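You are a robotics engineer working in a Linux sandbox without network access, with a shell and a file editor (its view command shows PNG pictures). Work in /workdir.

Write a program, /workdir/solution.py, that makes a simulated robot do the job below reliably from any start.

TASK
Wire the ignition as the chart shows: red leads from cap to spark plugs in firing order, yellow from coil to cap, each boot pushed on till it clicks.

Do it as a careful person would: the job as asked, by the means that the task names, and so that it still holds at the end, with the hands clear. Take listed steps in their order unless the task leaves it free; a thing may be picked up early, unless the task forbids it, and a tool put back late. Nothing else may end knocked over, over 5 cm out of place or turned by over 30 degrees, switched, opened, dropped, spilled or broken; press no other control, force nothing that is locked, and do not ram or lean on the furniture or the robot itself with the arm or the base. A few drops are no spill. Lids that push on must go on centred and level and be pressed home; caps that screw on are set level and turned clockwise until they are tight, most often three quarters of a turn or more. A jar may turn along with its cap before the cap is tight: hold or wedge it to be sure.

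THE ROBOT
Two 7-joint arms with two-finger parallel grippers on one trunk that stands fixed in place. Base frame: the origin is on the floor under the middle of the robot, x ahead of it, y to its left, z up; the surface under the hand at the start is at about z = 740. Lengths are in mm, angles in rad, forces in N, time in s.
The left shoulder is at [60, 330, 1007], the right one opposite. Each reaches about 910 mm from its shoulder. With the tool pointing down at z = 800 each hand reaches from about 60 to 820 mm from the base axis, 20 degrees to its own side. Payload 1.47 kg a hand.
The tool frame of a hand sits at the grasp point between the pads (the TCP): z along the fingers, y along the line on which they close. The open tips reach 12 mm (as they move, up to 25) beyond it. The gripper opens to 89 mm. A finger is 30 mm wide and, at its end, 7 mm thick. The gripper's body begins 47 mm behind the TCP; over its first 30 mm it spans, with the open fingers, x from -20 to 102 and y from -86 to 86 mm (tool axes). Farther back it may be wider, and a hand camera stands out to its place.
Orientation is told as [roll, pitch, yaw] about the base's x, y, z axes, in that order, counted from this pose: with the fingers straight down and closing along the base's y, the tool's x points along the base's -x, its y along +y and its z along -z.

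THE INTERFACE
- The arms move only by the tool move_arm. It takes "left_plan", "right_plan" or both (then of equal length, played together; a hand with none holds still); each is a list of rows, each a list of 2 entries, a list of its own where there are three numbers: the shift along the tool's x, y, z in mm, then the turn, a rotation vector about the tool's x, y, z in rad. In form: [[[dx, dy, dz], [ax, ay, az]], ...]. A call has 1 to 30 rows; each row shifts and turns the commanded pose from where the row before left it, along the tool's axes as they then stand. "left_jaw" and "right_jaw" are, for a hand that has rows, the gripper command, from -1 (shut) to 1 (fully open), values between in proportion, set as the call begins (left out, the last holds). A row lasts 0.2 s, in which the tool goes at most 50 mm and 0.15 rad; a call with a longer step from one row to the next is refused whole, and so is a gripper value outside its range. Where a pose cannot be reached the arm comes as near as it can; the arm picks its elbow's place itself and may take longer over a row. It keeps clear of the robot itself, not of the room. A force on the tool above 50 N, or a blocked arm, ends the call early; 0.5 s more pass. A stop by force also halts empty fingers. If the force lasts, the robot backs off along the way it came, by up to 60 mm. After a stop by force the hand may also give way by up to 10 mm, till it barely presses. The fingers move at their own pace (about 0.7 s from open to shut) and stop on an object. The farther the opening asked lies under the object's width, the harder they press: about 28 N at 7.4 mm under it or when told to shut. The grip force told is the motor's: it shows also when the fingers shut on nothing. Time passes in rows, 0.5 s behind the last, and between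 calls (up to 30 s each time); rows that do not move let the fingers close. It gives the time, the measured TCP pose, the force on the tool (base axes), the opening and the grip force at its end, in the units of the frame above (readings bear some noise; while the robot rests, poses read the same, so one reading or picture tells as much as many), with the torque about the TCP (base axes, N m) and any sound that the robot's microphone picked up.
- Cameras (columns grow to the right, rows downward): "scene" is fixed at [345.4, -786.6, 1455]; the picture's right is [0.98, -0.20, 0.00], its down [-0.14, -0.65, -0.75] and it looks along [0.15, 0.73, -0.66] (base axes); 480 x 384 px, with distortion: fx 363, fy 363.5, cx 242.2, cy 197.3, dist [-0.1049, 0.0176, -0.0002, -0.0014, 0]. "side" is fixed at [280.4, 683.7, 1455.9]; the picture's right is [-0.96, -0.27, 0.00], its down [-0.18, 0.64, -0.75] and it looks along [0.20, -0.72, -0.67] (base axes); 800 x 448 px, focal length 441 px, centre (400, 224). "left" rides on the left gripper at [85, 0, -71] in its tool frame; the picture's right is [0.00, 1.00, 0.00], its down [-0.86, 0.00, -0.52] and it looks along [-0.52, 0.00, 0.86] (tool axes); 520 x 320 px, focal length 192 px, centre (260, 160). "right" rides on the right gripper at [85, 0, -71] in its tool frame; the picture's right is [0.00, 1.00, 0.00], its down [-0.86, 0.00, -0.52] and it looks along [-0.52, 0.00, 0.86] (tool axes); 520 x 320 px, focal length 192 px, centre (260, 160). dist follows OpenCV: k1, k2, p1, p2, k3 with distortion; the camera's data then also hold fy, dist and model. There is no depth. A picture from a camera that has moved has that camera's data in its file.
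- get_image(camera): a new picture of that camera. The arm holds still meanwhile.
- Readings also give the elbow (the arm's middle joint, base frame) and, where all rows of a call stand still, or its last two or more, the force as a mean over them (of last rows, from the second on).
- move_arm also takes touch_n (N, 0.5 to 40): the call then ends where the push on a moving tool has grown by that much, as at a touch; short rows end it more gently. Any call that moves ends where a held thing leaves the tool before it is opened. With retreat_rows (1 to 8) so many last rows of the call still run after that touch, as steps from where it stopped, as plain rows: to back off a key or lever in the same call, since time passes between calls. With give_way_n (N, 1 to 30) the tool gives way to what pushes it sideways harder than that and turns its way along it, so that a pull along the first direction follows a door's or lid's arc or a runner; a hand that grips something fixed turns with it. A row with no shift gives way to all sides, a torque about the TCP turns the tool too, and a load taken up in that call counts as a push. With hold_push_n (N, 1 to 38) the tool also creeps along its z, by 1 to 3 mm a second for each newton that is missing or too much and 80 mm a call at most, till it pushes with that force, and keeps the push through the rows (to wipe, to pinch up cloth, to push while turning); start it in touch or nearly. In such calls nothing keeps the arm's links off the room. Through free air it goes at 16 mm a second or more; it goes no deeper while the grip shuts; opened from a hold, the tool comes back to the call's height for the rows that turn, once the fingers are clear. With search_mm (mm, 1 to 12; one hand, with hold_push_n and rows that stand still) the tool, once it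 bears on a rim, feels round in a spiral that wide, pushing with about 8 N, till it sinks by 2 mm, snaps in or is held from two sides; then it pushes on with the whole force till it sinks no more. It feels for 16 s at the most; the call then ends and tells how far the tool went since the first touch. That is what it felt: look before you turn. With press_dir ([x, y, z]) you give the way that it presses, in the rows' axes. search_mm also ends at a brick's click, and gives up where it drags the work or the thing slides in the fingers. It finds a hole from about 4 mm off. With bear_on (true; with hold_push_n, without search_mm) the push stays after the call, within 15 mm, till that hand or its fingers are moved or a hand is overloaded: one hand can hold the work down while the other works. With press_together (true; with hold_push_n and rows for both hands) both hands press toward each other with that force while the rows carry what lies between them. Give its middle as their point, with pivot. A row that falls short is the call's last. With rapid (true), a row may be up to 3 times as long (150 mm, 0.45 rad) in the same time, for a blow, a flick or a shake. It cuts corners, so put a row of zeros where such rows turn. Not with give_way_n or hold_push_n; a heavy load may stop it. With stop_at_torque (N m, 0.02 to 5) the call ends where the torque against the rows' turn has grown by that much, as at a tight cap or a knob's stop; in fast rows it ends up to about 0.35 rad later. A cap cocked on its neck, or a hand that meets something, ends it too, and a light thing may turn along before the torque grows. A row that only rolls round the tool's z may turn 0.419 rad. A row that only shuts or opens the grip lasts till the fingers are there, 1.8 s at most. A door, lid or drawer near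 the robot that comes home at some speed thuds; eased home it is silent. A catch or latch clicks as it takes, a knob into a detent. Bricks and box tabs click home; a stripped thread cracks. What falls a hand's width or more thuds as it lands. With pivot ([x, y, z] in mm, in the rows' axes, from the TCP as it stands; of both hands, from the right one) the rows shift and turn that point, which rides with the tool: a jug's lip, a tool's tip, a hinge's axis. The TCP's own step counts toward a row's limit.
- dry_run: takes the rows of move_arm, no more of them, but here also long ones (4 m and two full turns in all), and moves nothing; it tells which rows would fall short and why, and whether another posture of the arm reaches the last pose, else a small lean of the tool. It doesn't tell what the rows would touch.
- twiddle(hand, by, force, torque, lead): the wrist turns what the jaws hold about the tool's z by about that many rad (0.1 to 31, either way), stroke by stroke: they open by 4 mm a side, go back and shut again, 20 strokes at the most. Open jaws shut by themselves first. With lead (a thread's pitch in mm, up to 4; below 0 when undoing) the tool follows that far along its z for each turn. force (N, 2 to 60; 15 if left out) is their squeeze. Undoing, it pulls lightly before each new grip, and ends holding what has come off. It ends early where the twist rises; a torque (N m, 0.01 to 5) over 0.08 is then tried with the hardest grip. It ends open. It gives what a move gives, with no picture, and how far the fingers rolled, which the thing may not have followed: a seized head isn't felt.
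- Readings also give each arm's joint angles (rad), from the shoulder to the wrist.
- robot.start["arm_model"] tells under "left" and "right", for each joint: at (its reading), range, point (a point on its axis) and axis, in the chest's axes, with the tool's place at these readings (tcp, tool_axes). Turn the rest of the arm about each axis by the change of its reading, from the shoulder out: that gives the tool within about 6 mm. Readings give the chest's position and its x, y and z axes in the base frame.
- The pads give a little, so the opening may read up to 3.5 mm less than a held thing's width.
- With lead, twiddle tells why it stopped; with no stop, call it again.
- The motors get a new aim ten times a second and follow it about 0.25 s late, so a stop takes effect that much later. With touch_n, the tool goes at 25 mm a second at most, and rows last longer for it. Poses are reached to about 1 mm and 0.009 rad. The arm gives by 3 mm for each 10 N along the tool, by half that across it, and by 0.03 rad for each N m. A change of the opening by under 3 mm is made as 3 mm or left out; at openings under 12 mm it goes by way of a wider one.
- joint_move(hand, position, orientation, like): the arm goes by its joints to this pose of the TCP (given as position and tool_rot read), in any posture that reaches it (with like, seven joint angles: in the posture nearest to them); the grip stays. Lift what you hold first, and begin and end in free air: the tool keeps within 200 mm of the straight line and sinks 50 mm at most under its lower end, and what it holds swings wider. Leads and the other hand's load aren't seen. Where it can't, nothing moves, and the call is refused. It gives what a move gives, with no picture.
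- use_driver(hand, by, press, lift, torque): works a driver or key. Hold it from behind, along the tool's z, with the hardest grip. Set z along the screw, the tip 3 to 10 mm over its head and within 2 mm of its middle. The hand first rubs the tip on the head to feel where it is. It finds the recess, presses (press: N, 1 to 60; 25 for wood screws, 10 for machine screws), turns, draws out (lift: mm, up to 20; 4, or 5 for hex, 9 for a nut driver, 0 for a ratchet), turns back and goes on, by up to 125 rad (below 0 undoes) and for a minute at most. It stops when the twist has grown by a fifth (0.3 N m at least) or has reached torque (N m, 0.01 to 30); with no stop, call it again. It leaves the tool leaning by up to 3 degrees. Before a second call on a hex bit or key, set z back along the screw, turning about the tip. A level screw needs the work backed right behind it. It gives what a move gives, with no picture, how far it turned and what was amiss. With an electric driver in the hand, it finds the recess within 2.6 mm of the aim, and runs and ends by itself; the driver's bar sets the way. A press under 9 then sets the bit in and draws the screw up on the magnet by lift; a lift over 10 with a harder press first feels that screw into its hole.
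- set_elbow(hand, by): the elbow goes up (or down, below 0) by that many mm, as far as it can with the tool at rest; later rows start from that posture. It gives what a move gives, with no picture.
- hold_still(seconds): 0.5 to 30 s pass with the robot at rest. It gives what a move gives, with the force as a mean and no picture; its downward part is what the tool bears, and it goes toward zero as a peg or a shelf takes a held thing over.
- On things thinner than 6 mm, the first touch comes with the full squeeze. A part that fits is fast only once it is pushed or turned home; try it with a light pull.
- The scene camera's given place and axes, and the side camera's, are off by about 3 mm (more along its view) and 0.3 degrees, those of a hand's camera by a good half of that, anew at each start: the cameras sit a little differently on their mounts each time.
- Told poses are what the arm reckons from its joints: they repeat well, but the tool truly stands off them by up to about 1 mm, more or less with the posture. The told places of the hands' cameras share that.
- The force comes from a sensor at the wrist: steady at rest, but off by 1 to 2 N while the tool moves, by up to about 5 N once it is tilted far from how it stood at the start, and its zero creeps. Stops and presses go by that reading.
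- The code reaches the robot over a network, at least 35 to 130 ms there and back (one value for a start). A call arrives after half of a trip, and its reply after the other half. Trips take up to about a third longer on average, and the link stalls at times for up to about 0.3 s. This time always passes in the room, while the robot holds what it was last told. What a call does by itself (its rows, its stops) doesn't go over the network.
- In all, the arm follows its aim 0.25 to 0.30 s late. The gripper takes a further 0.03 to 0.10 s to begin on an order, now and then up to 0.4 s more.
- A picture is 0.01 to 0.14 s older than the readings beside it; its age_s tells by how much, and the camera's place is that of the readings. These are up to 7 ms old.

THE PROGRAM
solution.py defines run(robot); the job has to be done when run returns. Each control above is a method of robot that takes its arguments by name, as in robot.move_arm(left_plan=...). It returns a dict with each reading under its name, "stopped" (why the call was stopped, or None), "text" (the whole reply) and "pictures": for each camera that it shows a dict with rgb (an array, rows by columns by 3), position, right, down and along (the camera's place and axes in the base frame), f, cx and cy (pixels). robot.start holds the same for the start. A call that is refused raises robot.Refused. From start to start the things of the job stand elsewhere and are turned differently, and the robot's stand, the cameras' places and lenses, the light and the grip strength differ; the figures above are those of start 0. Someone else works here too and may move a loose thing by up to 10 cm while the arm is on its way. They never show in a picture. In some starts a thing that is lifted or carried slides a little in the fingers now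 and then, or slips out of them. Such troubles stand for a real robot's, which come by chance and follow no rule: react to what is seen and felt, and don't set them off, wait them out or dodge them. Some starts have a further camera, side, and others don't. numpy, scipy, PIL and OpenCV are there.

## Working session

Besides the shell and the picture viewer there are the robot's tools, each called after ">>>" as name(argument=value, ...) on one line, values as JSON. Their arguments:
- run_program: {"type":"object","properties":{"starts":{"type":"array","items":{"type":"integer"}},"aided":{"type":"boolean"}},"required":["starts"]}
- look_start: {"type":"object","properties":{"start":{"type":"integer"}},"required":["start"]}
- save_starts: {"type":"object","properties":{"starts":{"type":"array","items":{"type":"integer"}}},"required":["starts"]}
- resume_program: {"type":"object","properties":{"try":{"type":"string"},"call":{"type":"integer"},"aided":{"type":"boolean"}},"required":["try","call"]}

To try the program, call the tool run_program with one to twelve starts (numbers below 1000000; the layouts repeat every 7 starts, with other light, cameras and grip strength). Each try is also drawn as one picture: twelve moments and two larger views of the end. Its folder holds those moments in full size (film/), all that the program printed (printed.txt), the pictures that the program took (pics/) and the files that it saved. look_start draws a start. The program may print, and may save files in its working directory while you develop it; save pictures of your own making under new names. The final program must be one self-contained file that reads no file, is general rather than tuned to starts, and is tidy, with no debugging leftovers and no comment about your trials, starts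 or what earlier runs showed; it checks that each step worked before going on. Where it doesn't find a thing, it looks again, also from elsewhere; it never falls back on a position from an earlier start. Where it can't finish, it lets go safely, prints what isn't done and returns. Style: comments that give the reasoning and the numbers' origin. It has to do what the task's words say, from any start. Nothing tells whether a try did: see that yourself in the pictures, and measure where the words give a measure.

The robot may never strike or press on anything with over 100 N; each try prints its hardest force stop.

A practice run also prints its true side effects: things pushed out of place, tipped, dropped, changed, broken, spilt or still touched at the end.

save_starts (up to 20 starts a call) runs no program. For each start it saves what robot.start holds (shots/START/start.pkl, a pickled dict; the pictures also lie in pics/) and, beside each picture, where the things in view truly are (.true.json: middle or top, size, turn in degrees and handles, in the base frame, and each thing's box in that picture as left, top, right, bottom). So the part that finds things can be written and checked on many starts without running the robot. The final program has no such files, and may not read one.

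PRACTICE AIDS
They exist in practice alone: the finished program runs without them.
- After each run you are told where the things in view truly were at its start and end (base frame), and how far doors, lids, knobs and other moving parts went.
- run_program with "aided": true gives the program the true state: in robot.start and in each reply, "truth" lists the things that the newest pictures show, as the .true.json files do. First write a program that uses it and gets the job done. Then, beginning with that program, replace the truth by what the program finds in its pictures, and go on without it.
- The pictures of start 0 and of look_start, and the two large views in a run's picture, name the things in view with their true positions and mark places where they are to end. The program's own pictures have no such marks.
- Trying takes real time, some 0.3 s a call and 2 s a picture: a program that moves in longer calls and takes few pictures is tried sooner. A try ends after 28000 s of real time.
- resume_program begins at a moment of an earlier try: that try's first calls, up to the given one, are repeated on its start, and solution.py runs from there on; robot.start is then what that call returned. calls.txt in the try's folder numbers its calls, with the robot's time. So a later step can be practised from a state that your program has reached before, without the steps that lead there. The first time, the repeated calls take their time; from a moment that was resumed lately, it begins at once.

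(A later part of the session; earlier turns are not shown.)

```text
 short': 'row 2 (row 2: joint 3, 7 at its end (1 is at the shoulder); short by 1.0 mm and 1.99 rad; another posture of the arm reaches the last pose)', 'truth': [{'name': 'red plug lead', 'centre': [321.0, 55.0, 745.0], 'corners': [[325.0, 295.0, 750.0], [316.0, -185.0, 749.0], [316.0, -185.0, 749.0], [325.0, 295.0, 750.0]], 'top_z': 750.0}, {'name': 'short boot', 'centre': [326.0, 315.0, 750.0], 'size': [19.0, 19.0, 44.0], 'yaw': 179.0, 'tilt': 90, 'foot_top_z': [740.0, 759.0]}, {'name': 'long boot', 'centre': [315.0, -214.0, 749.0], 'size': [18.0, 18.0, 62.0], 'yaw': -1.0, 'tilt': 90, 'foot_top_z': [740.0, 758.0]}, {'name': 'red plug lead', 'centre': [376.0, -128.0, 745.0], 'corners': [[380.0, 112.0, 750.0], [372.0, -368.0, 749.0], [372.0, -368.0, 749.0], [380.0, 112.0, 750.0]], 'top_z': 750.0}, {'name': 'short boot', 'centre': [380.0, 132.0, 750.0], 'size': [19.0, 19.0, 44.0], 'yaw': 179.0, 'tilt': 90, 'foot_top_z': [740.0, 760.0]}, {'name': 'long boot', 'centre': [372.0, -397.0, 749.0], 'size': [18.0, 18.0, 62.0], 'yaw': -1.0, 'tilt': 90, 'foot_top_z': [740.0, 758.0]}, {'name': 'red plug lead', 'centre': [530.0, 45.0, 745.0], 'corners': [[528.0, 285.0, 750.0], [529.0, -196.0, 749.0], [529.0, -196.0, 749.0], [528.0, 285.0, 750.0]], 'top_z': 750.0}, {'name': 'short boot', 'centre': [528.0, 305.0, 750.0], 'size': [19.0, 19.0, 44.0], 'yaw': 179.0, 'tilt': 90, 'foot_top_z': [740.0, 759.0]}, {'name': 'long boot', 'centre': [529.0, -225.0, 749.0], 'size': [18.0, 18.0, 62.0], 'yaw': 0.0, 'tilt': 90, 'foot_top_z': [740.0, 758.0]}, {'name': 'red plug lead', 'centre': [489.0, -101.0, 745.0], 'corners': [[439.0, -336.0, 749.0], [439.0, -336.0, 749.0], [543.0, 132.0, 751.0], [543.0, 132.0, 751.0]], 'top_z': 752.0},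 {'name': 'short boot', 'centre': [549.0, 151.0, 750.0], 'size': [19.0, 19.0, 44.0], 'yaw': -29.0, 'tilt': 87, 'foot_top_z': [738.0, 763.0]}, {'name': 'long boot', 'centre': [432.0, -364.0, 749.0], 'size': [18.0, 18.0, 62.0], 'yaw': 168.0, 'tilt': 90, 'foot_top_z': [738.0, 759.0]}, {'name': 'yellow coil lead', 'centre': [579.0, 119.0, 745.0], 'corners': [[549.0, -43.0, 750.0], [549.0, -43.0, 750.0], [609.0, 281.0, 750.0], [609.0, 281.0, 750.0]], 'top_z': 750.0}, {'name': 'short boot', 'centre': [613.0, 301.0, 750.0], 'size': [19.0, 19.0, 44.0], 'yaw': -9.0, 'tilt': 90, 'foot_top_z': [740.0, 759.0]}, {'name': 'short boot', 'centre': [546.0, -63.0, 750.0], 'size': [19.0, 19.0, 44.0], 'yaw': 167.0, 'tilt': 90, 'foot_top_z': [740.0, 759.0]}], 'pictures': {}}

start 8: the program ran to its end; ended at 26 s after 21 calls; force stops 0; side effects: none; picture: runs/008_start8/film.png
truly, at the start (base frame, mm): red plug lead middle [321.0, 43.0, 745.0]; short boot middle [320.0, 303.0, 750.0], turned 180.0 degrees; long boot middle [322.0, -226.0, 749.0], turned 0.0 degrees; red plug lead middle [388.0, -134.0, 745.0]; short boot middle [379.0, 126.0, 750.0], turned -178.0 degrees; long boot middle [397.0, -403.0, 749.0], turned 2.0 degrees; red plug lead middle [547.0, 92.0, 745.0]; short boot middle [527.0, 352.0, 750.0], turned -178.0 degrees; long boot middle [560.0, -176.0, 749.0], turned -3.0 degrees; red plug lead middle [542.0, 34.0, 747.0]; short boot middle [629.0, 278.0, 750.0], turned 157.0 degrees; long boot middle [486.0, -229.0, 749.0], turned -8.0 degrees; yellow coil lead middle [522.0, 15.0, 748.0]; short boot middle [502.0, 199.0, 750.0], turned -174.0 degrees; short boot middle [539.0, -169.0, 750.0], turned -1.0 degrees
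truly, at the end (base frame, mm): red plug lead middle [321.0, 43.0, 745.0]; short boot middle [320.0, 303.0, 750.0], turned 180.0 degrees; long boot middle [322.0, -226.0, 749.0], turned 0.0 degrees; red plug lead middle [388.0, -134.0, 745.0]; short boot middle [379.0, 126.0, 750.0], turned -178.0 degrees; long boot middle [397.0, -403.0, 749.0], turned 2.0 degrees; red plug lead middle [547.0, 92.0, 745.0]; short boot middle [527.0, 352.0, 750.0], turned -178.0 degrees; long boot middle [560.0, -176.0, 749.0], turned -3.0 degrees; red plug lead middle [542.0, 34.0, 747.0]; short boot middle [629.0, 278.0, 750.0], turned 157.0 degrees; long boot middle [486.0, -229.0, 749.0], turned -8.0 degrees; yellow coil lead middle [522.0, 15.0, 748.0]; short boot middle [502.0, 199.0, 750.0], turned -174.0 degrees; short boot middle [539.0, -169.0, 750.0], turned -1.0 degrees
hort': 'row 2 (row 2: joint 3, 7 at its end (1 is at the shoulder); short by 2.0 mm and 2.007 rad; another posture of the arm reaches the last pose)', 'truth': [{'name': 'red plug lead', 'centre': [321.0, 43.0, 745.0], 'corners': [[320.0, 283.0, 750.0], [322.0, -197.0, 749.0], [322.0, -197.0, 749.0], [320.0, 283.0, 750.0]], 'top_z': 750.0}, {'name': 'short boot', 'centre': [320.0, 303.0, 750.0], 'size': [19.0, 19.0, 44.0], 'yaw': 180.0, 'tilt': 90, 'foot_top_z': [740.0, 759.0]}, {'name': 'long boot', 'centre': [322.0, -226.0, 749.0], 'size': [18.0, 18.0, 62.0], 'yaw': 0.0, 'tilt': 90, 'foot_top_z': [740.0, 758.0]}, {'name': 'red plug lead', 'centre': [388.0, -134.0, 745.0], 'corners': [[380.0, 106.0, 750.0], [396.0, -374.0, 749.0], [396.0, -374.0, 749.0], [380.0, 106.0, 750.0]], 'top_z': 750.0}, {'name': 'short boot', 'centre': [379.0, 126.0, 750.0], 'size': [19.0, 19.0, 44.0], 'yaw': -178.0, 'tilt': 90, 'foot_top_z':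 [740.0, 760.0]}, {'name': 'long boot', 'centre': [397.0, -403.0, 749.0], 'size': [18.0, 18.0, 62.0], 'yaw': 2.0, 'tilt': 90, 'foot_top_z': [740.0, 758.0]}, {'name': 'red plug lead', 'centre': [547.0, 92.0, 745.0], 'corners': [[527.0, 332.0, 750.0], [562.0, -147.0, 749.0], [562.0, -147.0, 749.0], [527.0, 332.0, 750.0]], 'top_z': 750.0}, {'name': 'short boot', 'centre': [527.0, 352.0, 750.0], 'size': [19.0, 19.0, 44.0], 'yaw': -178.0, 'tilt': 90, 'foot_top_z': [740.0, 760.0]}, {'name': 'long boot', 'centre': [560.0, -176.0, 749.0], 'size': [18.0, 18.0, 62.0], 'yaw': -3.0, 'tilt': 90, 'foot_top_z': [739.0, 759.0]}, {'name': 'red plug lead', 'centre': [542.0, 34.0, 747.0], 'corners': [[490.0, -200.0, 749.0], [490.0, -200.0, 749.0], [621.0, 259.0, 750.0], [621.0, 259.0, 750.0]], 'top_z': 751.0}, {'name': 'short boot', 'centre': [629.0, 278.0, 750.0], 'size': [19.0, 19.0, 44.0], 'yaw': 157.0, 'tilt': 90, 'foot_top_z': [736.0, 763.0]}, {'name': 'long boot', 'centre': [486.0, -229.0, 749.0], 'size': [18.0, 18.0, 62.0], 'yaw': -8.0, 'tilt': 90, 'foot_top_z': [736.0, 762.0]}, {'name': 'yellow coil lead', 'centre': [522.0, 15.0, 748.0], 'corners': [[504.0, 179.0, 749.0], [538.0, -149.0, 750.0], [538.0, -149.0, 750.0], [504.0, 179.0, 749.0]], 'top_z': 751.0}, {'name': 'short boot', 'centre': [502.0, 199.0, 750.0], 'size': [19.0, 19.0, 44.0], 'yaw': -174.0, 'tilt': 90, 'foot_top_z': [737.0, 762.0]}, {'name': 'short boot', 'centre': [539.0, -169.0, 750.0], 'size': [19.0, 19.0, 44.0], 'yaw': -1.0, 'tilt': 89, 'foot_top_z': [738.0, 762.0]}], 'pictures': {}}

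start 9: the program ran to its end; ended at 27 s after 21 calls; force stops 0; side effects: none; picture: runs/008_start9/film.png
truly, at the start (base frame, mm): red plug lead middle [330.0, 72.0, 745.0]; short boot middle [339.0, 332.0, 750.0], turned 178.0 degrees; long boot middle [321.0, -197.0, 749.0], turned -2.0 degrees; red plug lead middle [364.0, -95.0, 745.0]; short boot middle [364.0, 165.0, 750.0], turned 180.0 degrees; long boot middle [364.0, -364.0, 749.0], turned 0.0 degrees; red plug lead middle [413.0, 31.0, 745.0]; short boot middle [386.0, 289.0, 750.0], turned -174.0 degrees; long boot middle [441.0, -237.0, 749.0], turned 6.0 degrees; red plug lead middle [537.0, -104.0, 747.0]; short boot middle [451.0, 139.0, 750.0], turned -141.0 degrees; long boot middle [557.0, -368.0, 749.0], turned -5.0 degrees; yellow coil lead middle [531.0, 82.0, 745.0]; short boot middle [575.0, 262.0, 750.0], turned 168.0 degrees; short boot middle [473.0, -93.0, 750.0], turned -21.0 degrees
truly, at the end (base frame, mm): red plug lead middle [330.0, 72.0, 745.0]; short boot middle [339.0, 332.0, 750.0], turned 178.0 degrees; long boot middle [321.0, -197.0, 749.0], turned -2.0 degrees; red plug lead middle [364.0, -95.0, 745.0]; short boot middle [364.0, 165.0, 750.0], turned 180.0 degrees; long boot middle [364.0, -364.0, 749.0], turned 0.0 degrees; red plug lead middle [413.0, 31.0, 745.0]; short boot middle [386.0, 289.0, 750.0], turned -174.0 degrees; long boot middle [441.0, -237.0, 749.0], turned 6.0 degrees; red plug lead middle [537.0, -104.0, 747.0]; short boot middle [451.0, 139.0, 750.0], turned -141.0 degrees; long boot middle [557.0, -368.0, 749.0], turned -5.0 degrees; yellow coil lead middle [531.0, 82.0, 745.0]; short boot middle [575.0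, 262.0, 750.0], turned 168.0 degrees; short boot middle [473.0, -93.0, 750.0], turned -21.0 degrees
l short': 'row 2 (row 2: joint 3, 7 at its end (1 is at the shoulder); short by 1.0 mm and 1.99 rad; another posture of the arm reaches the last pose)', 'truth': [{'name': 'red plug lead', 'centre': [330.0, 72.0, 745.0], 'corners': [[322.0, -168.0, 749.0], [322.0, -168.0, 749.0], [338.0, 312.0, 750.0], [338.0, 312.0, 750.0]], 'top_z': 750.0}, {'name': 'short boot', 'centre': [339.0, 332.0, 750.0], 'size': [19.0, 19.0, 44.0], 'yaw': 178.0, 'tilt': 90, 'foot_top_z': [740.0, 759.0]}, {'name': 'long boot', 'centre': [321.0, -197.0, 749.0], 'size': [18.0, 18.0, 62.0], 'yaw': -2.0, 'tilt': 90, 'foot_top_z': [740.0, 758.0]}, {'name': 'red plug lead', 'centre': [364.0, -95.0, 745.0], 'corners': [[364.0, 145.0, 750.0], [364.0, -335.0, 749.0], [364.0, -335.0, 749.0], [364.0, 145.0, 750.0]], 'top_z': 750.0}, {'name': 'short boot', 'centre': [364.0, 165.0, 750.0], 'size': [19.0, 19.0, 44.0], 'yaw': 180.0, 'tilt': 90, 'foot_top_z': [740.0, 760.0]}, {'name': 'long boot', 'centre': [364.0, -364.0, 749.0], 'size': [18.0, 18.0, 62.0], 'yaw': 0.0, 'tilt': 90, 'foot_top_z': [740.0, 758.0]}, {'name': 'red plug lead', 'centre': [413.0, 31.0, 745.0], 'corners': [[388.0, 269.0, 750.0], [438.0, -208.0, 749.0], [438.0, -208.0, 749.0], [388.0, 269.0, 750.0]], 'top_z': 750.0}, {'name': 'short boot', 'centre': [386.0, 289.0, 750.0], 'size': [19.0, 19.0, 44.0], 'yaw': -174.0, 'tilt': 90, 'foot_top_z': [740.0, 759.0]}, {'name': 'long boot', 'centre': [441.0, -237.0, 749.0], 'size': [18.0, 18.0, 62.0], 'yaw': 6.0, 'tilt': 90, 'foot_top_z': [740.0, 758.0]}, {'name': 'red plug lead', 'centre': [537.0, -104.0, 747.0], 'corners': [[461.0, 122.0, 751.0], [560.0, -339.0, 749.0], [560.0, -339.0, 749.0], [461.0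, 122.0, 751.0]], 'top_z': 751.0}, {'name': 'short boot', 'centre': [451.0, 139.0, 750.0], 'size': [19.0, 19.0, 44.0], 'yaw': -141.0, 'tilt': 88, 'foot_top_z': [738.0, 763.0]}, {'name': 'long boot', 'centre': [557.0, -368.0, 749.0], 'size': [18.0, 18.0, 62.0], 'yaw': -5.0, 'tilt': 90, 'foot_top_z': [738.0, 759.0]}, {'name': 'yellow coil lead', 'centre': [531.0, 82.0, 745.0], 'corners': [[480.0, -75.0, 750.0], [480.0, -75.0, 750.0], [571.0, 242.0, 750.0], [571.0, 242.0, 750.0]], 'top_z': 750.0}, {'name': 'short boot', 'centre': [575.0, 262.0, 750.0], 'size': [19.0, 19.0, 44.0], 'yaw': 168.0, 'tilt': 90, 'foot_top_z': [740.0, 759.0]}, {'name': 'short boot', 'centre': [473.0, -93.0, 750.0], 'size': [19.0, 19.0, 44.0], 'yaw': -21.0, 'tilt': 90, 'foot_top_z': [740.0, 759.0]}], 'pictures': {}}

start 10: the program ran to its end; ended at 26 s after 21 calls; force stops 0; side effects: none; picture: runs/008_start10/film.png
truly, at the start (base frame, mm): red plug lead middle [319.0, 9.0, 745.0]; short boot middle [317.0, 269.0, 750.0], turned -180.0 degrees; long boot middle [321.0, -260.0, 749.0], turned 1.0 degrees; red plug lead middle [375.0, -91.0, 745.0]; short boot middle [384.0, 169.0, 750.0], turned 178.0 degrees; long boot middle [367.0, -360.0, 749.0], turned -2.0 degrees; red plug lead middle [562.0, -98.0, 745.0]; short boot middle [571.0, 162.0, 750.0], turned 178.0 degrees; long boot middle [552.0, -367.0, 749.0], turned -4.0 degrees; red plug lead middle [461.0, -13.0, 745.0]; short boot middle [463.0, 247.0, 750.0], turned 180.0 degrees; long boot middle [461.0, -282.0, 749.0], turned 0.0 degrees; yellow coil lead middle [529.0, -76.0, 745.0]; short boot middle [516.0, 109.0, 750.0], turned 7.0 degrees; short boot middle [537.0, -261.0, 750.0], turned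 5.0 degrees
truly, at the end (base frame, mm): red plug lead middle [319.0, 9.0, 745.0]; short boot middle [317.0, 269.0, 750.0], turned -180.0 degrees; long boot middle [321.0, -260.0, 749.0], turned 1.0 degrees; red plug lead middle [375.0, -91.0, 745.0]; short boot middle [384.0, 169.0, 750.0], turned 178.0 degrees; long boot middle [367.0, -360.0, 749.0], turned -2.0 degrees; red plug lead middle [562.0, -98.0, 745.0]; short boot middle [571.0, 162.0, 750.0], turned 178.0 degrees; long boot middle [552.0, -367.0, 749.0], turned -4.0 degrees; red plug lead middle [461.0, -13.0, 745.0]; short boot middle [463.0, 247.0, 750.0], turned 180.0 degrees; long boot middle [461.0, -282.0, 749.0], turned 0.0 degrees; yellow coil lead middle [529.0, -76.0, 745.0]; short boot middle [516.0, 109.0, 750.0], turned 7.0 degrees; short boot middle [537.0, -261.0, 750.0], turned 5.0 degrees
 fall short': 'row 2 (row 2: joint 3, 7 at its end (1 is at the shoulder); short by 1.0 mm and 1.99 rad; another posture of the arm reaches the last pose)', 'truth': [{'name': 'red plug lead', 'centre': [319.0, 9.0, 745.0], 'corners': [[317.0, 249.0, 750.0], [321.0, -231.0, 749.0], [321.0, -231.0, 749.0], [317.0, 249.0, 750.0]], 'top_z': 750.0}, {'name': 'short boot', 'centre': [317.0, 269.0, 750.0], 'size': [19.0, 19.0, 44.0], 'yaw': -180.0, 'tilt': 90, 'foot_top_z': [740.0, 759.0]}, {'name': 'long boot', 'centre': [321.0, -260.0, 749.0], 'size': [18.0, 18.0, 62.0], 'yaw': 1.0, 'tilt': 90, 'foot_top_z': [740.0, 758.0]}, {'name': 'red plug lead', 'centre': [375.0, -91.0, 745.0], 'corners': [[383.0, 149.0, 750.0], [368.0, -331.0, 749.0], [368.0, -331.0, 749.0], [383.0, 149.0, 750.0]], 'top_z': 750.0}, {'name': 'short boot', 'centre': [384.0, 169.0, 750.0], 'size': [19.0, 19.0, 44.0], 'yaw': 178.0,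 'tilt': 90, 'foot_top_z': [740.0, 760.0]}, {'name': 'long boot', 'centre': [367.0, -360.0, 749.0], 'size': [18.0, 18.0, 62.0], 'yaw': -2.0, 'tilt': 90, 'foot_top_z': [740.0, 758.0]}, {'name': 'red plug lead', 'centre': [562.0, -98.0, 745.0], 'corners': [[554.0, -338.0, 749.0], [554.0, -338.0, 749.0], [570.0, 142.0, 750.0], [570.0, 142.0, 750.0]], 'top_z': 750.0}, {'name': 'short boot', 'centre': [571.0, 162.0, 750.0], 'size': [19.0, 19.0, 44.0], 'yaw': 178.0, 'tilt': 90, 'foot_top_z': [740.0, 759.0]}, {'name': 'long boot', 'centre': [552.0, -367.0, 749.0], 'size': [18.0, 18.0, 62.0], 'yaw': -4.0, 'tilt': 90, 'foot_top_z': [740.0, 758.0]}, {'name': 'red plug lead', 'centre': [461.0, -13.0, 745.0], 'corners': [[463.0, 227.0, 750.0], [461.0, -253.0, 749.0], [461.0, -253.0, 749.0], [463.0, 227.0, 750.0]], 'top_z': 750.0}, {'name': 'short boot', 'centre': [463.0, 247.0, 750.0], 'size': [19.0, 19.0, 44.0], 'yaw': 180.0, 'tilt': 90, 'foot_top_z': [740.0, 760.0]}, {'name': 'long boot', 'centre': [461.0, -282.0, 749.0], 'size': [18.0, 18.0, 62.0], 'yaw': 0.0, 'tilt': 90, 'foot_top_z': [740.0, 758.0]}, {'name': 'yellow coil lead', 'centre': [529.0, -76.0, 745.0], 'corners': [[518.0, 89.0, 750.0], [537.0, -241.0, 750.0], [537.0, -241.0, 750.0], [518.0, 89.0, 750.0]], 'top_z': 750.0}, {'name': 'short boot', 'centre': [516.0, 109.0, 750.0], 'size': [19.0, 19.0, 44.0], 'yaw': 7.0, 'tilt': 90, 'foot_top_z': [740.0, 759.0]}, {'name': 'short boot', 'centre': [537.0, -261.0, 750.0], 'size': [19.0, 19.0, 44.0], 'yaw': 5.0, 'tilt': 90, 'foot_top_z': [740.0, 759.0]}], 'pictures': {}}

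start 11: the program ran to its end; ended at 26 s after 21 calls; force stops 0; side effects: none; picture: runs/008_start11/film.png
truly, at the start (base frame, mm): red plug lead middle [341.0, 123.0, 745.0]; short boot middle [344.0, 383.0, 750.0], turned 179.0 degrees; long boot middle [337.0, -146.0, 749.0], turned -1.0 degrees; red plug lead middle [415.0, -154.0, 745.0]; short boot middle [405.0, 106.0, 750.0], turned -178.0 degrees; long boot middle [427.0, -422.0, 749.0], turned 2.0 degrees; red plug lead middle [462.0, 20.0, 747.0]; short boot middle [406.0, 273.0, 749.0], turned 7.0 degrees; long boot middle [556.0, -231.0, 750.0], turned -140.0 degrees; red plug lead middle [532.0, 44.0, 748.0]; short boot middle [575.0, 300.0, 750.0], turned 177.0 degrees; long boot middle [456.0, -213.0, 749.0], turned -20.0 degrees; yellow coil lead middle [536.0, 60.0, 745.0]; short boot middle [466.0, 231.0, 750.0], turned -154.0 degrees; short boot middle [580.0, -119.0, 750.0], turned 9.0 degrees
truly, at the end (base frame, mm): red plug lead middle [341.0, 123.0, 745.0]; short boot middle [344.0, 383.0, 750.0], turned 179.0 degrees; long boot middle [337.0, -146.0, 749.0], turned -1.0 degrees; red plug lead middle [415.0, -154.0, 745.0]; short boot middle [405.0, 106.0, 750.0], turned -178.0 degrees; long boot middle [427.0, -422.0, 749.0], turned 2.0 degrees; red plug lead middle [462.0, 20.0, 747.0]; short boot middle [406.0, 273.0, 749.0], turned 7.0 degrees; long boot middle [556.0, -231.0, 750.0], turned -140.0 degrees; red plug lead middle [532.0, 44.0, 748.0]; short boot middle [575.0, 300.0, 750.0], turned 177.0 degrees; long boot middle [456.0, -213.0, 749.0], turned -20.0 degrees; yellow coil lead middle [536.0, 60.0, 745.0]; short boot middle [466.0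, 231.0, 750.0], turned -154.0 degrees; short boot middle [580.0, -119.0, 750.0], turned 9.0 degrees
l short': 'row 2 (row 2: joint 3, 7 at its end (1 is at the shoulder); short by 2.0 mm and 2.007 rad; another posture of the arm reaches the last pose)', 'truth': [{'name': 'red plug lead', 'centre': [341.0, 123.0, 745.0], 'corners': [[344.0, 363.0, 750.0], [338.0, -117.0, 749.0], [338.0, -117.0, 749.0], [344.0, 363.0, 750.0]], 'top_z': 750.0}, {'name': 'short boot', 'centre': [344.0, 383.0, 750.0], 'size': [19.0, 19.0, 44.0], 'yaw': 179.0, 'tilt': 90, 'foot_top_z': [740.0, 759.0]}, {'name': 'long boot', 'centre': [337.0, -146.0, 749.0], 'size': [18.0, 18.0, 62.0], 'yaw': -1.0, 'tilt': 90, 'foot_top_z': [740.0, 758.0]}, {'name': 'red plug lead', 'centre': [415.0, -154.0, 745.0], 'corners': [[406.0, 86.0, 750.0], [425.0, -394.0, 749.0], [425.0, -394.0, 749.0], [406.0, 86.0, 750.0]], 'top_z': 750.0}, {'name': 'short boot', 'centre': [405.0, 106.0, 750.0], 'size': [19.0, 19.0, 44.0], 'yaw': -178.0, 'tilt': 90, 'foot_top_z': [740.0, 760.0]}, {'name': 'long boot', 'centre': [427.0, -422.0, 749.0], 'size': [18.0, 18.0, 62.0], 'yaw': 2.0, 'tilt': 90, 'foot_top_z': [740.0, 758.0]}, {'name': 'red plug lead', 'centre': [462.0, 20.0, 747.0], 'corners': [[408.0, 253.0, 749.0], [542.0, -205.0, 751.0], [542.0, -205.0, 751.0], [408.0, 253.0, 749.0]], 'top_z': 752.0}, {'name': 'short boot', 'centre': [406.0, 273.0, 749.0], 'size': [19.0, 19.0, 44.0], 'yaw': 7.0, 'tilt': 90, 'foot_top_z': [738.0, 761.0]}, {'name': 'long boot', 'centre': [556.0, -231.0, 750.0], 'size': [18.0, 18.0, 62.0], 'yaw': -140.0, 'tilt': 87, 'foot_top_z': [738.0, 762.0]}, {'name': 'red plug lead', 'centre': [532.0, 44.0, 748.0], 'corners': [[466.0, -186.0, 749.0], [466.0, -186.0, 749.0], [574.0, 280.0, 749.0], [574.0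, 280.0, 749.0]], 'top_z': 753.0}, {'name': 'short boot', 'centre': [575.0, 300.0, 750.0], 'size': [19.0, 19.0, 44.0], 'yaw': 177.0, 'tilt': 93, 'foot_top_z': [737.0, 763.0]}, {'name': 'long boot', 'centre': [456.0, -213.0, 749.0], 'size': [18.0, 18.0, 62.0], 'yaw': -20.0, 'tilt': 91, 'foot_top_z': [737.0, 761.0]}, {'name': 'yellow coil lead', 'centre': [536.0, 60.0, 745.0], 'corners': [[475.0, 213.0, 750.0], [577.0, -99.0, 750.0], [577.0, -99.0, 750.0], [475.0, 213.0, 750.0]], 'top_z': 750.0}, {'name': 'short boot', 'centre': [466.0, 231.0, 750.0], 'size': [19.0, 19.0, 44.0], 'yaw': -154.0, 'tilt': 90, 'foot_top_z': [740.0, 759.0]}, {'name': 'short boot', 'centre': [580.0, -119.0, 750.0], 'size': [19.0, 19.0, 44.0], 'yaw': 9.0, 'tilt': 90, 'foot_top_z': [740.0, 759.0]}], 'pictures': {}}
```

```bash
cd /workdir; ls; cat lib1.py; cat exp4.py; cat geo.py; cat mont.py; ls runs; ls runs/008_start0
```

```text
exp1.py
exp2.py
exp3.py
exp4.py
exp5.py
exp6.py
exp7.py
geo.py
kin.py
lib0.py
lib1.py
mont.py
pics
runs
shots
solution.py
start0
t2.py
tri.py
v
import pickle, time
import numpy as np, cv2
from scipy.spatial.transform import Rotation as Rot
np.set_printoptions(precision=1, suppress=True, linewidth=150)
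R0 = np.diag([-1., 1., -1.])
def rpy(r): return Rot.from_euler('xyz', r).as_matrix() @ R0
def ori(yaw, lean):
    return (Rot.from_euler('z', yaw, degrees=True) * Rot.from_euler('y', -lean, degrees=True)).as_matrix() @ np.diag([1., -1., -1.])
def jaw(gap): return float(np.clip(gap/88.8*2-1, -1, 1))
class Bot:
    def __init__(s, robot):
        s.r = robot; s.last = robot.start
        s.yl = {}
        for h in ('left', 'right'):
            R = s.pose(h)[1]
            y = np.degrees(np.arctan2(R[0,1], -R[1,1]))
            if abs(y) > 170: y = -180 if h == 'left' else 180
            s.yl[h] = (y, np.degrees(np.arctan2(R[2,0], -R[2,2])))
    def pose(s, h): return np.array(s.last[h+'_position'], float), rpy(s.last[h+'_tool_rot'])
    def go(s, h, p, yaw=None, lean=None, gap=None, n=None, step=45., quiet=False, **kw):
        p = np.array(p, float); p0, Ra = s.pose(h); y0, l0 = s.yl[h]
        yaw = y0 if yaw is None else yaw; lean = l0 if lean is None else lean
        if n is None: n = int(max(1, np.ceil(np.linalg.norm(p-p0)/step), np.ceil(np.hypot(yaw-y0, lean-l0)/7.6)))
        rows = []; Rp = Ra
        for i in range(1, n+1):
            Ri = ori(y0+(yaw-y0)*i/n, l0+(lean-l0)*i/n)
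            rows.append([(Rp.T @ (p-p0)/n).tolist(), Rot.from_matrix(Rp.T@Ri).as_rotvec().tolist()]); Rp = Ri
        for i in range(0, n, 30):
            a = {h+'_plan': rows[i:i+30]}
            if gap is not None: a[h+'_jaw'] = jaw(gap)
            s.last = s.r.move_arm(**a, **kw)
        s.yl[h] = (yaw, lean)
        if not quiet: s.say(h, p)
        return s.last
    def rel(s, h, d, n=1, still=0, gap=None, **kw):
        R = s.pose(h)[1]
        a = {h+'_plan': [[(R.T@np.array(d, float)/n).tolist(), [0,0,0]]]*n + [[[0,0,0],[0,0,0]]]*still}
        if gap is not None: a[h+'_jaw'] = jaw(gap)
        s.last = s.r.move_arm(**a, **kw); s.say(h, np.array(d, float)); return s.last
    def say(s, h, p=None):
        q, Q = s.pose(h); L = s.last
        extra = {k: v for k, v in L.items() if not k.startswith(('left', 'right', 'chest', 'pictures', 'text', 'truth', 'time_s', 'stopped'))}
        print(h[0], p, '->', q, 're', Rot.from_matrix(Q.T@ori(*s.yl[h])).as_rotvec()*57.3, L['stopped'] or '', 'F', L[h+'_wrist_force'], 'T', L[h+'_wrist_torque'], 'gap', L[h+'_finger_gap'], L[h+'_gripper_force'], 't', L['time_s'], extra or '')
    def pic(s, cam, name=None):
        r = s.r.get_image(camera=cam)
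        p = dict(r['pictures'][cam]); p['state'] = {k: v for k, v in s.last.items() if k not in ('pictures',)}
        p['truth'] = s.truth = r.get('truth')
        if name: pickle.dump(p, open(name+'.pkl', 'wb'))
        return p
    def near(s, p):
        t = s.truth['things'] if isinstance(s.truth, dict) else s.truth
        t = min((x for x in t if 'boot' in x['name']), key=lambda x: np.linalg.norm(np.array(x['centre'])-p))
        print('   truth', t['name'], t['centre'], t['yaw'], t['tilt']); return t
def things(b):
    out = []
    for cam in ('side', 'scene'):
        b.pic(cam); out += b.truth
    return out
def boot(b, kind, near):
    T = things(b)
    t = min((x for x in T if x['name'] == kind+' boot'), key=lambda x: np.linalg.norm(np.array(x['centre'][:2])-near))
    c = np.array(t['centre'])
    ends = [np.array(e) for x in T if 'lead' in x['name'] for e in x['corners']]
    L = 20 if kind == 'short' else 29
    e = min(ends, key=lambda e: abs(np.linalg.norm(e-c)-L))
    d = c-e; d[2] = 0; d /= np.linalg.norm(d)
    print('BOOT', kind, c, d, np.degrees(np.arctan2(d[1], d[0])))
    return c, d
PARK = {'left': [330, 420, 1000], 'right': [330, -420, 1000]}
def do(b, h, kind, near, tip, tag, lean=55):
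    c, d = boot(b, kind, near)
    L = 44 if kind == 'short' else 62; ac = 30 if kind == 'short' else 38
    th = np.radians(lean); yaw = np.degrees(np.arctan2(d[1], d[0]))
    back = ac + 24.5*np.sin(th)-15*np.cos(th); up = 24.5*np.cos(th)+15*np.sin(th)+2
    p = c + d*(L/2-back); p[2] = 740+up
    b.go(h, [min(p[0], 480), p[1], 930], yaw, lean, gap=34, quiet=True)
    b.go(h, p+[0,0,60], quiet=True)
    b.go(h, p+[0,0,12], quiet=True); b.go(h, p, n=2); print(b.last[h+'_joint angles'])
    b.rel(h, [0,0,0], gap=0)
    b.go(h, p+[0,0,40], n=3, quiet=True)
    dz = p[2]-(749.5 if kind == 'short' else 749)
    q = np.array(tip)+[-back, 0, dz]
    b.go(h, [min(p[0], 470), p[1], 880], step=25, quiet=True)
    b.go(h, [q[0]-50, q[1], max(q[2], 850)], 0, lean, step=25, quiet=True); print(b.last[h+'_joint angles'])
    b.go(h, q+[-12, 0, 0], step=20)
    b.pic(h, tag+'_pre'); b.near(b.pose(h)[0])
    b.rel(h, [65, 0, 0], n=13, touch_n=24)
    b.pic(h, tag+'_in'); b.near(b.pose(h)[0])
    b.rel(h, [-3, 0, 0])
    b.rel(h, [0,0,0], gap=30)
    b.rel(h, [-35, 0, 35], n=3)
    b.pic(h, tag+'_out'); b.near(b.pose(h)[0])
    b.go(h, [450, q[1], 960], quiet=True)
    b.go(h, PARK[h], 0, 30, quiet=True)
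    b.pic('side', tag+'_s')
def run(robot):
    b = Bot(robot)
    b.go('right', PARK['right'], 0, 30); b.go('left', PARK['left'], 0, 30)
    T = {1: (572, 40, 860.5), 3: (572, -9.8, 839.3), 4: (572, 11, 790), 2: (572, 61.3, 811), 0: (560, 25.7, 824.8)}
    P = {k: (552, -89.5-56*(k-1), 804) for k in (1,2,3,4)}
    do(b, 'left', 'short', [326, 315], T[4], 't4')
    do(b, 'right', 'long', [315, -214], P[4], 'p4', 45)
    do(b, 'left', 'short', [380, 132], T[2], 't2')
    do(b, 'right', 'long', [372, -397], P[2], 'p2', 45)
from mont import *
from scipy.spatial.transform import Rotation as Rot
def proj(p,X):
    X=X-p['position'];w=X@p['along']
    return (X@p['right'])/w*p['f']+p['cx']-.5,(X@p['down'])/w*p['f']+p['cy']-.5
def toolview(f,h,ax,s=2.5):
    p=pickle.load(open(f,'rb'));st=p['state'];R=Rot.from_euler('xyz',st[h+'_tool_rot']).as_matrix()@np.diag([-1.,1,-1])
    Z,A=np.meshgrid(np.arange(-260,40,1/s),np.arange(-110,120,1/s))
    X=np.array(st[h+'_position'])+Z[...,None]*R[:,2]+A[...,None]*R[:,ax]
    u,v=proj(p,X);im=cv2.remap(p['rgb'][...,::-1].copy(),u.astype('f4'),v.astype('f4'),cv2.INTER_CUBIC)
    im=(255*(im/255.)**.7).astype('u1')
    for z in range(-260,40,20):
        cv2.line(im,(int((z+260)*s),0),(int((z+260)*s),999),(0,200,0),1);cv2.putText(im,str(z),(int((z+260)*s),12),0,.4,(255,0,0))
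    for a in range(-100,120,20):
        cv2.line(im,(0,int((a+110)*s)),(999,int((a+110)*s)),(0,200,0),1);cv2.putText(im,str(a),(0,int((a+110)*s)),0,.4,(255,0,0))
    print(R.T@(p['position']-st[h+'_position']))
    return im
if __name__=='__main__':
    d='runs/007_start3/'
    mont([toolview(d+'h1.pkl','left',1),toolview(d+'h2.pkl','left',0)],'v/m2.png',2)
import sys,cv2,numpy as np,pickle
def load(f):
    return cv2.cvtColor(pickle.load(open(f,'rb'))['rgb'],cv2.COLOR_RGB2BGR) if f.endswith('pkl') else cv2.imread(f)
def mont(fs,out,cols=3,s=1,crop=None,rot=False):
    ims=[]
    for f in fs:
        im=load(f) if isinstance(f,str) else f
        if crop: im=im[crop[1]:crop[3],crop[0]:crop[2]]
        if rot: im=im[::-1,::-1]
        im=cv2.resize(im,None,fx=s,fy=s,interpolation=cv2.INTER_CUBIC)
        if isinstance(f,str): cv2.putText(im,f.split('/')[-1][:-4],(3,14),0,0.5,(0,255,255),1)
        ims.append(im)
    h=max(i.shape[0] for i in ims);w=max(i.shape[1] for i in ims)
    ims=[cv2.copyMakeBorder(i,0,h-i.shape[0],0,w-i.shape[1],0) for i in ims]
    while len(ims)%cols: ims.append(ims[0]*0)
    cv2.imwrite(out,np.vstack([np.hstack(ims[i:i+cols]) for i in range(0,len(ims),cols)]))
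if __name__=='__main__':
    mont(sys.argv[4:],sys.argv[1],int(sys.argv[2]),float(sys.argv[3]))
002_start0
003_start0
004_start0
005_start0
006_start0
007_start3
008_start0
008_start1
008_start10
008_start11
008_start2
008_start3
008_start4
008_start5
008_start6
008_start7
008_start8
008_start9
calls.txt
film
film.png
first_left.pkl
first_right.pkl
p0_left.pkl
p0_right.pkl
p1_left.pkl
p1_right.pkl
pics
printed.txt
solution.py
survey_left.pkl
survey_right.pkl
```

```bash
cd /workdir; cat exp7.py; cat kin.py; cut -c1-400 runs/008_start0/printed.txt | head -30; d=runs/008_start0; python3 mont.py v/a.png 2 1.5 $d/first_left.pkl $d/first_right.pkl $d/survey_left.pkl $d/survey_right.pkl $d/p0_left.pkl $d/p0_right.pkl $d/p1_left.pkl $d/p1_right.pkl
```

```text
def run(robot):
    b = Bot(robot)
    for h, s in (('left', 1), ('right', -1)):
        b.go(h, [370, 170*s, 1090], 0, 42, quiet=True)
    for h, s in (('left', 1), ('right', -1)):
        b.pic(h, 'first_'+h)
        b.go(h, [370, 170*s, 1090], 0, 23, quiet=True)
    for h in ('left', 'right'): b.pic(h, 'survey_'+h)
    b.go('right', [350, -400, 1000], 0, 30, gap=32, quiet=True)
    b.go('left', [455, 90, 915], 0, 45, gap=32, quiet=True); b.pic('left', 'p0_left')
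    b.go('left', [470, 10, 850], 0, 60, quiet=True); b.pic('left', 'p1_left')
    b.go('left', [350, 400, 1000], 0, 30, quiet=True)
    b.go('right', [455, -90, 915], 0, 45, quiet=True); b.pic('right', 'p0_right')
    b.go('right', [470, -170, 850], 0, 60, quiet=True); b.pic('right', 'p1_right')
    for rows in ([[[0,0,-50],[0,0,0]]], [[[0,0,50],[0,0,0]], [[400,0,500],[0,0,0]]], [[[0,0,0],[0,0,3.0]], [[0,0,0],[0,0,2.0]]]):
        r = robot.dry_run(right_plan=rows); print({k: v for k, v in r.items()})
import numpy as np,pickle
from scipy.spatial.transform import Rotation as Rot
def ori(yaw, lean):
    return (Rot.from_euler('z', yaw, degrees=True) * Rot.from_euler('y', -lean, degrees=True)).as_matrix() @ np.diag([1., -1., -1.])
def turn(a,t):
    K=np.array([[0,-a[2],a[1]],[a[2],0,-a[0]],[-a[1],a[0],0]]);return np.eye(3)+np.sin(t)*K+(1-np.cos(t))*K@K
class Chain:
    def __init__(s,m):
        s.at=np.array(m['at']);s.lim=np.array(m['range']);s.P=np.array(m['point'])+[0,0,1007];A=np.array(m['axis']);s.A=A/np.linalg.norm(A,axis=1)[:,None]
        s.t=np.array(m['tcp'])+[0,0,1007];s.R=np.array(m['tool_axes']).T
    def fk(s,q):
        R=np.eye(3);t=np.zeros(3);P=[];A=[]
        for i in range(7):
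            p=R@s.P[i]+t;a=R@s.A[i];P.append(p);A.append(a)
            Q=turn(a,q[i]-s.at[i]);R=Q@R;t=Q@(t-p)+p
        return R@s.t+t,R@s.R,np.array(P),np.array(A)
    def ik(s,p,R,q0,rest=None,it=80):
        q=np.array(q0,float);rest=q.copy() if rest is None else rest
        for k in range(it):
            x,Q,P,A=s.fk(q)
            e=np.r_[(p-x)/300,Rot.from_matrix(R@Q.T).as_rotvec()]
            J=np.vstack([np.cross(A,x-P).T/300,A.T])
            Ji=J.T@np.linalg.inv(J@J.T+1e-3*np.eye(6))
            dq=Ji@e+(0.2 if k<it-15 else 0)*(np.eye(7)-np.linalg.pinv(J)@J)@(rest-q)
            q=np.clip(q+dq*min(1,0.4/max(abs(dq).max(),1e-9)),s.lim[:,0]+.05,s.lim[:,1]-.05)
        return q,np.linalg.norm(e)*300,P,np.linalg.svd(J)[1][-1]
if __name__=='__main__':
    np.set_printoptions(precision=2,suppress=True,linewidth=160)
    M=pickle.load(open('shots/0/start.pkl','rb'))['arm_model']
    for h in ('right','left'):
        c=Chain(M[h]); print(h, c.fk(np.zeros(7))[2][[0,2,3,4,6]].round())
        rest=np.array([1.0,-0.3,-0.6,2.2,0,0.8,0.5])
        for p,y,l in [((330,300,770),90,55),((380,110,770),90,55),((550,300,770),90,55),((630,280,770),105,55),((320,-210,770),-90,55),((420,-420,770),-90,55),((560,-380,770),-90,55),((550,10,810),0,55),((550,60,880),0,55),((550,155,825),0,45),((530,-90,825),0,45),((530,-260,825),0,45),((450,0,850),0,55),((450,-200,850),0,45)]:
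            q,e,P,sv=c.ik(np.array(p),ori(y,l),rest)
            print(p,y,l,q,'err %.1f sv %.2f'%(e,sv),'elbow',P[3].round(),'wrist',P[5].round())
{'stopped': None, 'text': 'every row is in reach', 'every row is in reach': '', 'truth': [{'name': 'red plug lead', 'centre': [321.0, 55.0, 745.0], 'corners': [[325.0, 295.0, 750.0], [316.0, -185.0, 749.0], [316.0, -185.0, 749.0], [325.0, 295.0, 750.0]], 'top_z': 750.0}, {'name': 'short boot', 'centre': [326.0, 315.0, 750.0], 'size': [19.0, 19.0, 44.0], 'yaw': 179.0, 'tilt': 90, 'foot_top_z': [740
{'stopped': None, 'text': 'right hand would fall short: row 2 (row 2: joint 3 at its end (1 is at the shoulder); short by 208.0 mm and 0.0 rad; no clear posture reaches the last pose from here)', 'right hand would fall short': 'row 2 (row 2: joint 3 at its end (1 is at the shoulder); short by 208.0 mm and 0.0 rad; no clear posture reaches the last pose from here)', 'truth': [{'name': 'red plug lea
{'stopped': None, 'text': 'right hand would fall short: row 2 (row 2: joint 3, 7 at its end (1 is at the shoulder); short by 2.0 mm and 2.007 rad; another posture of the arm reaches the last pose)', 'right hand would fall short': 'row 2 (row 2: joint 3, 7 at its end (1 is at the shoulder); short by 2.0 mm and 2.007 rad; another posture of the arm reaches the last pose)', 'truth': [{'name': 'red pl
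```

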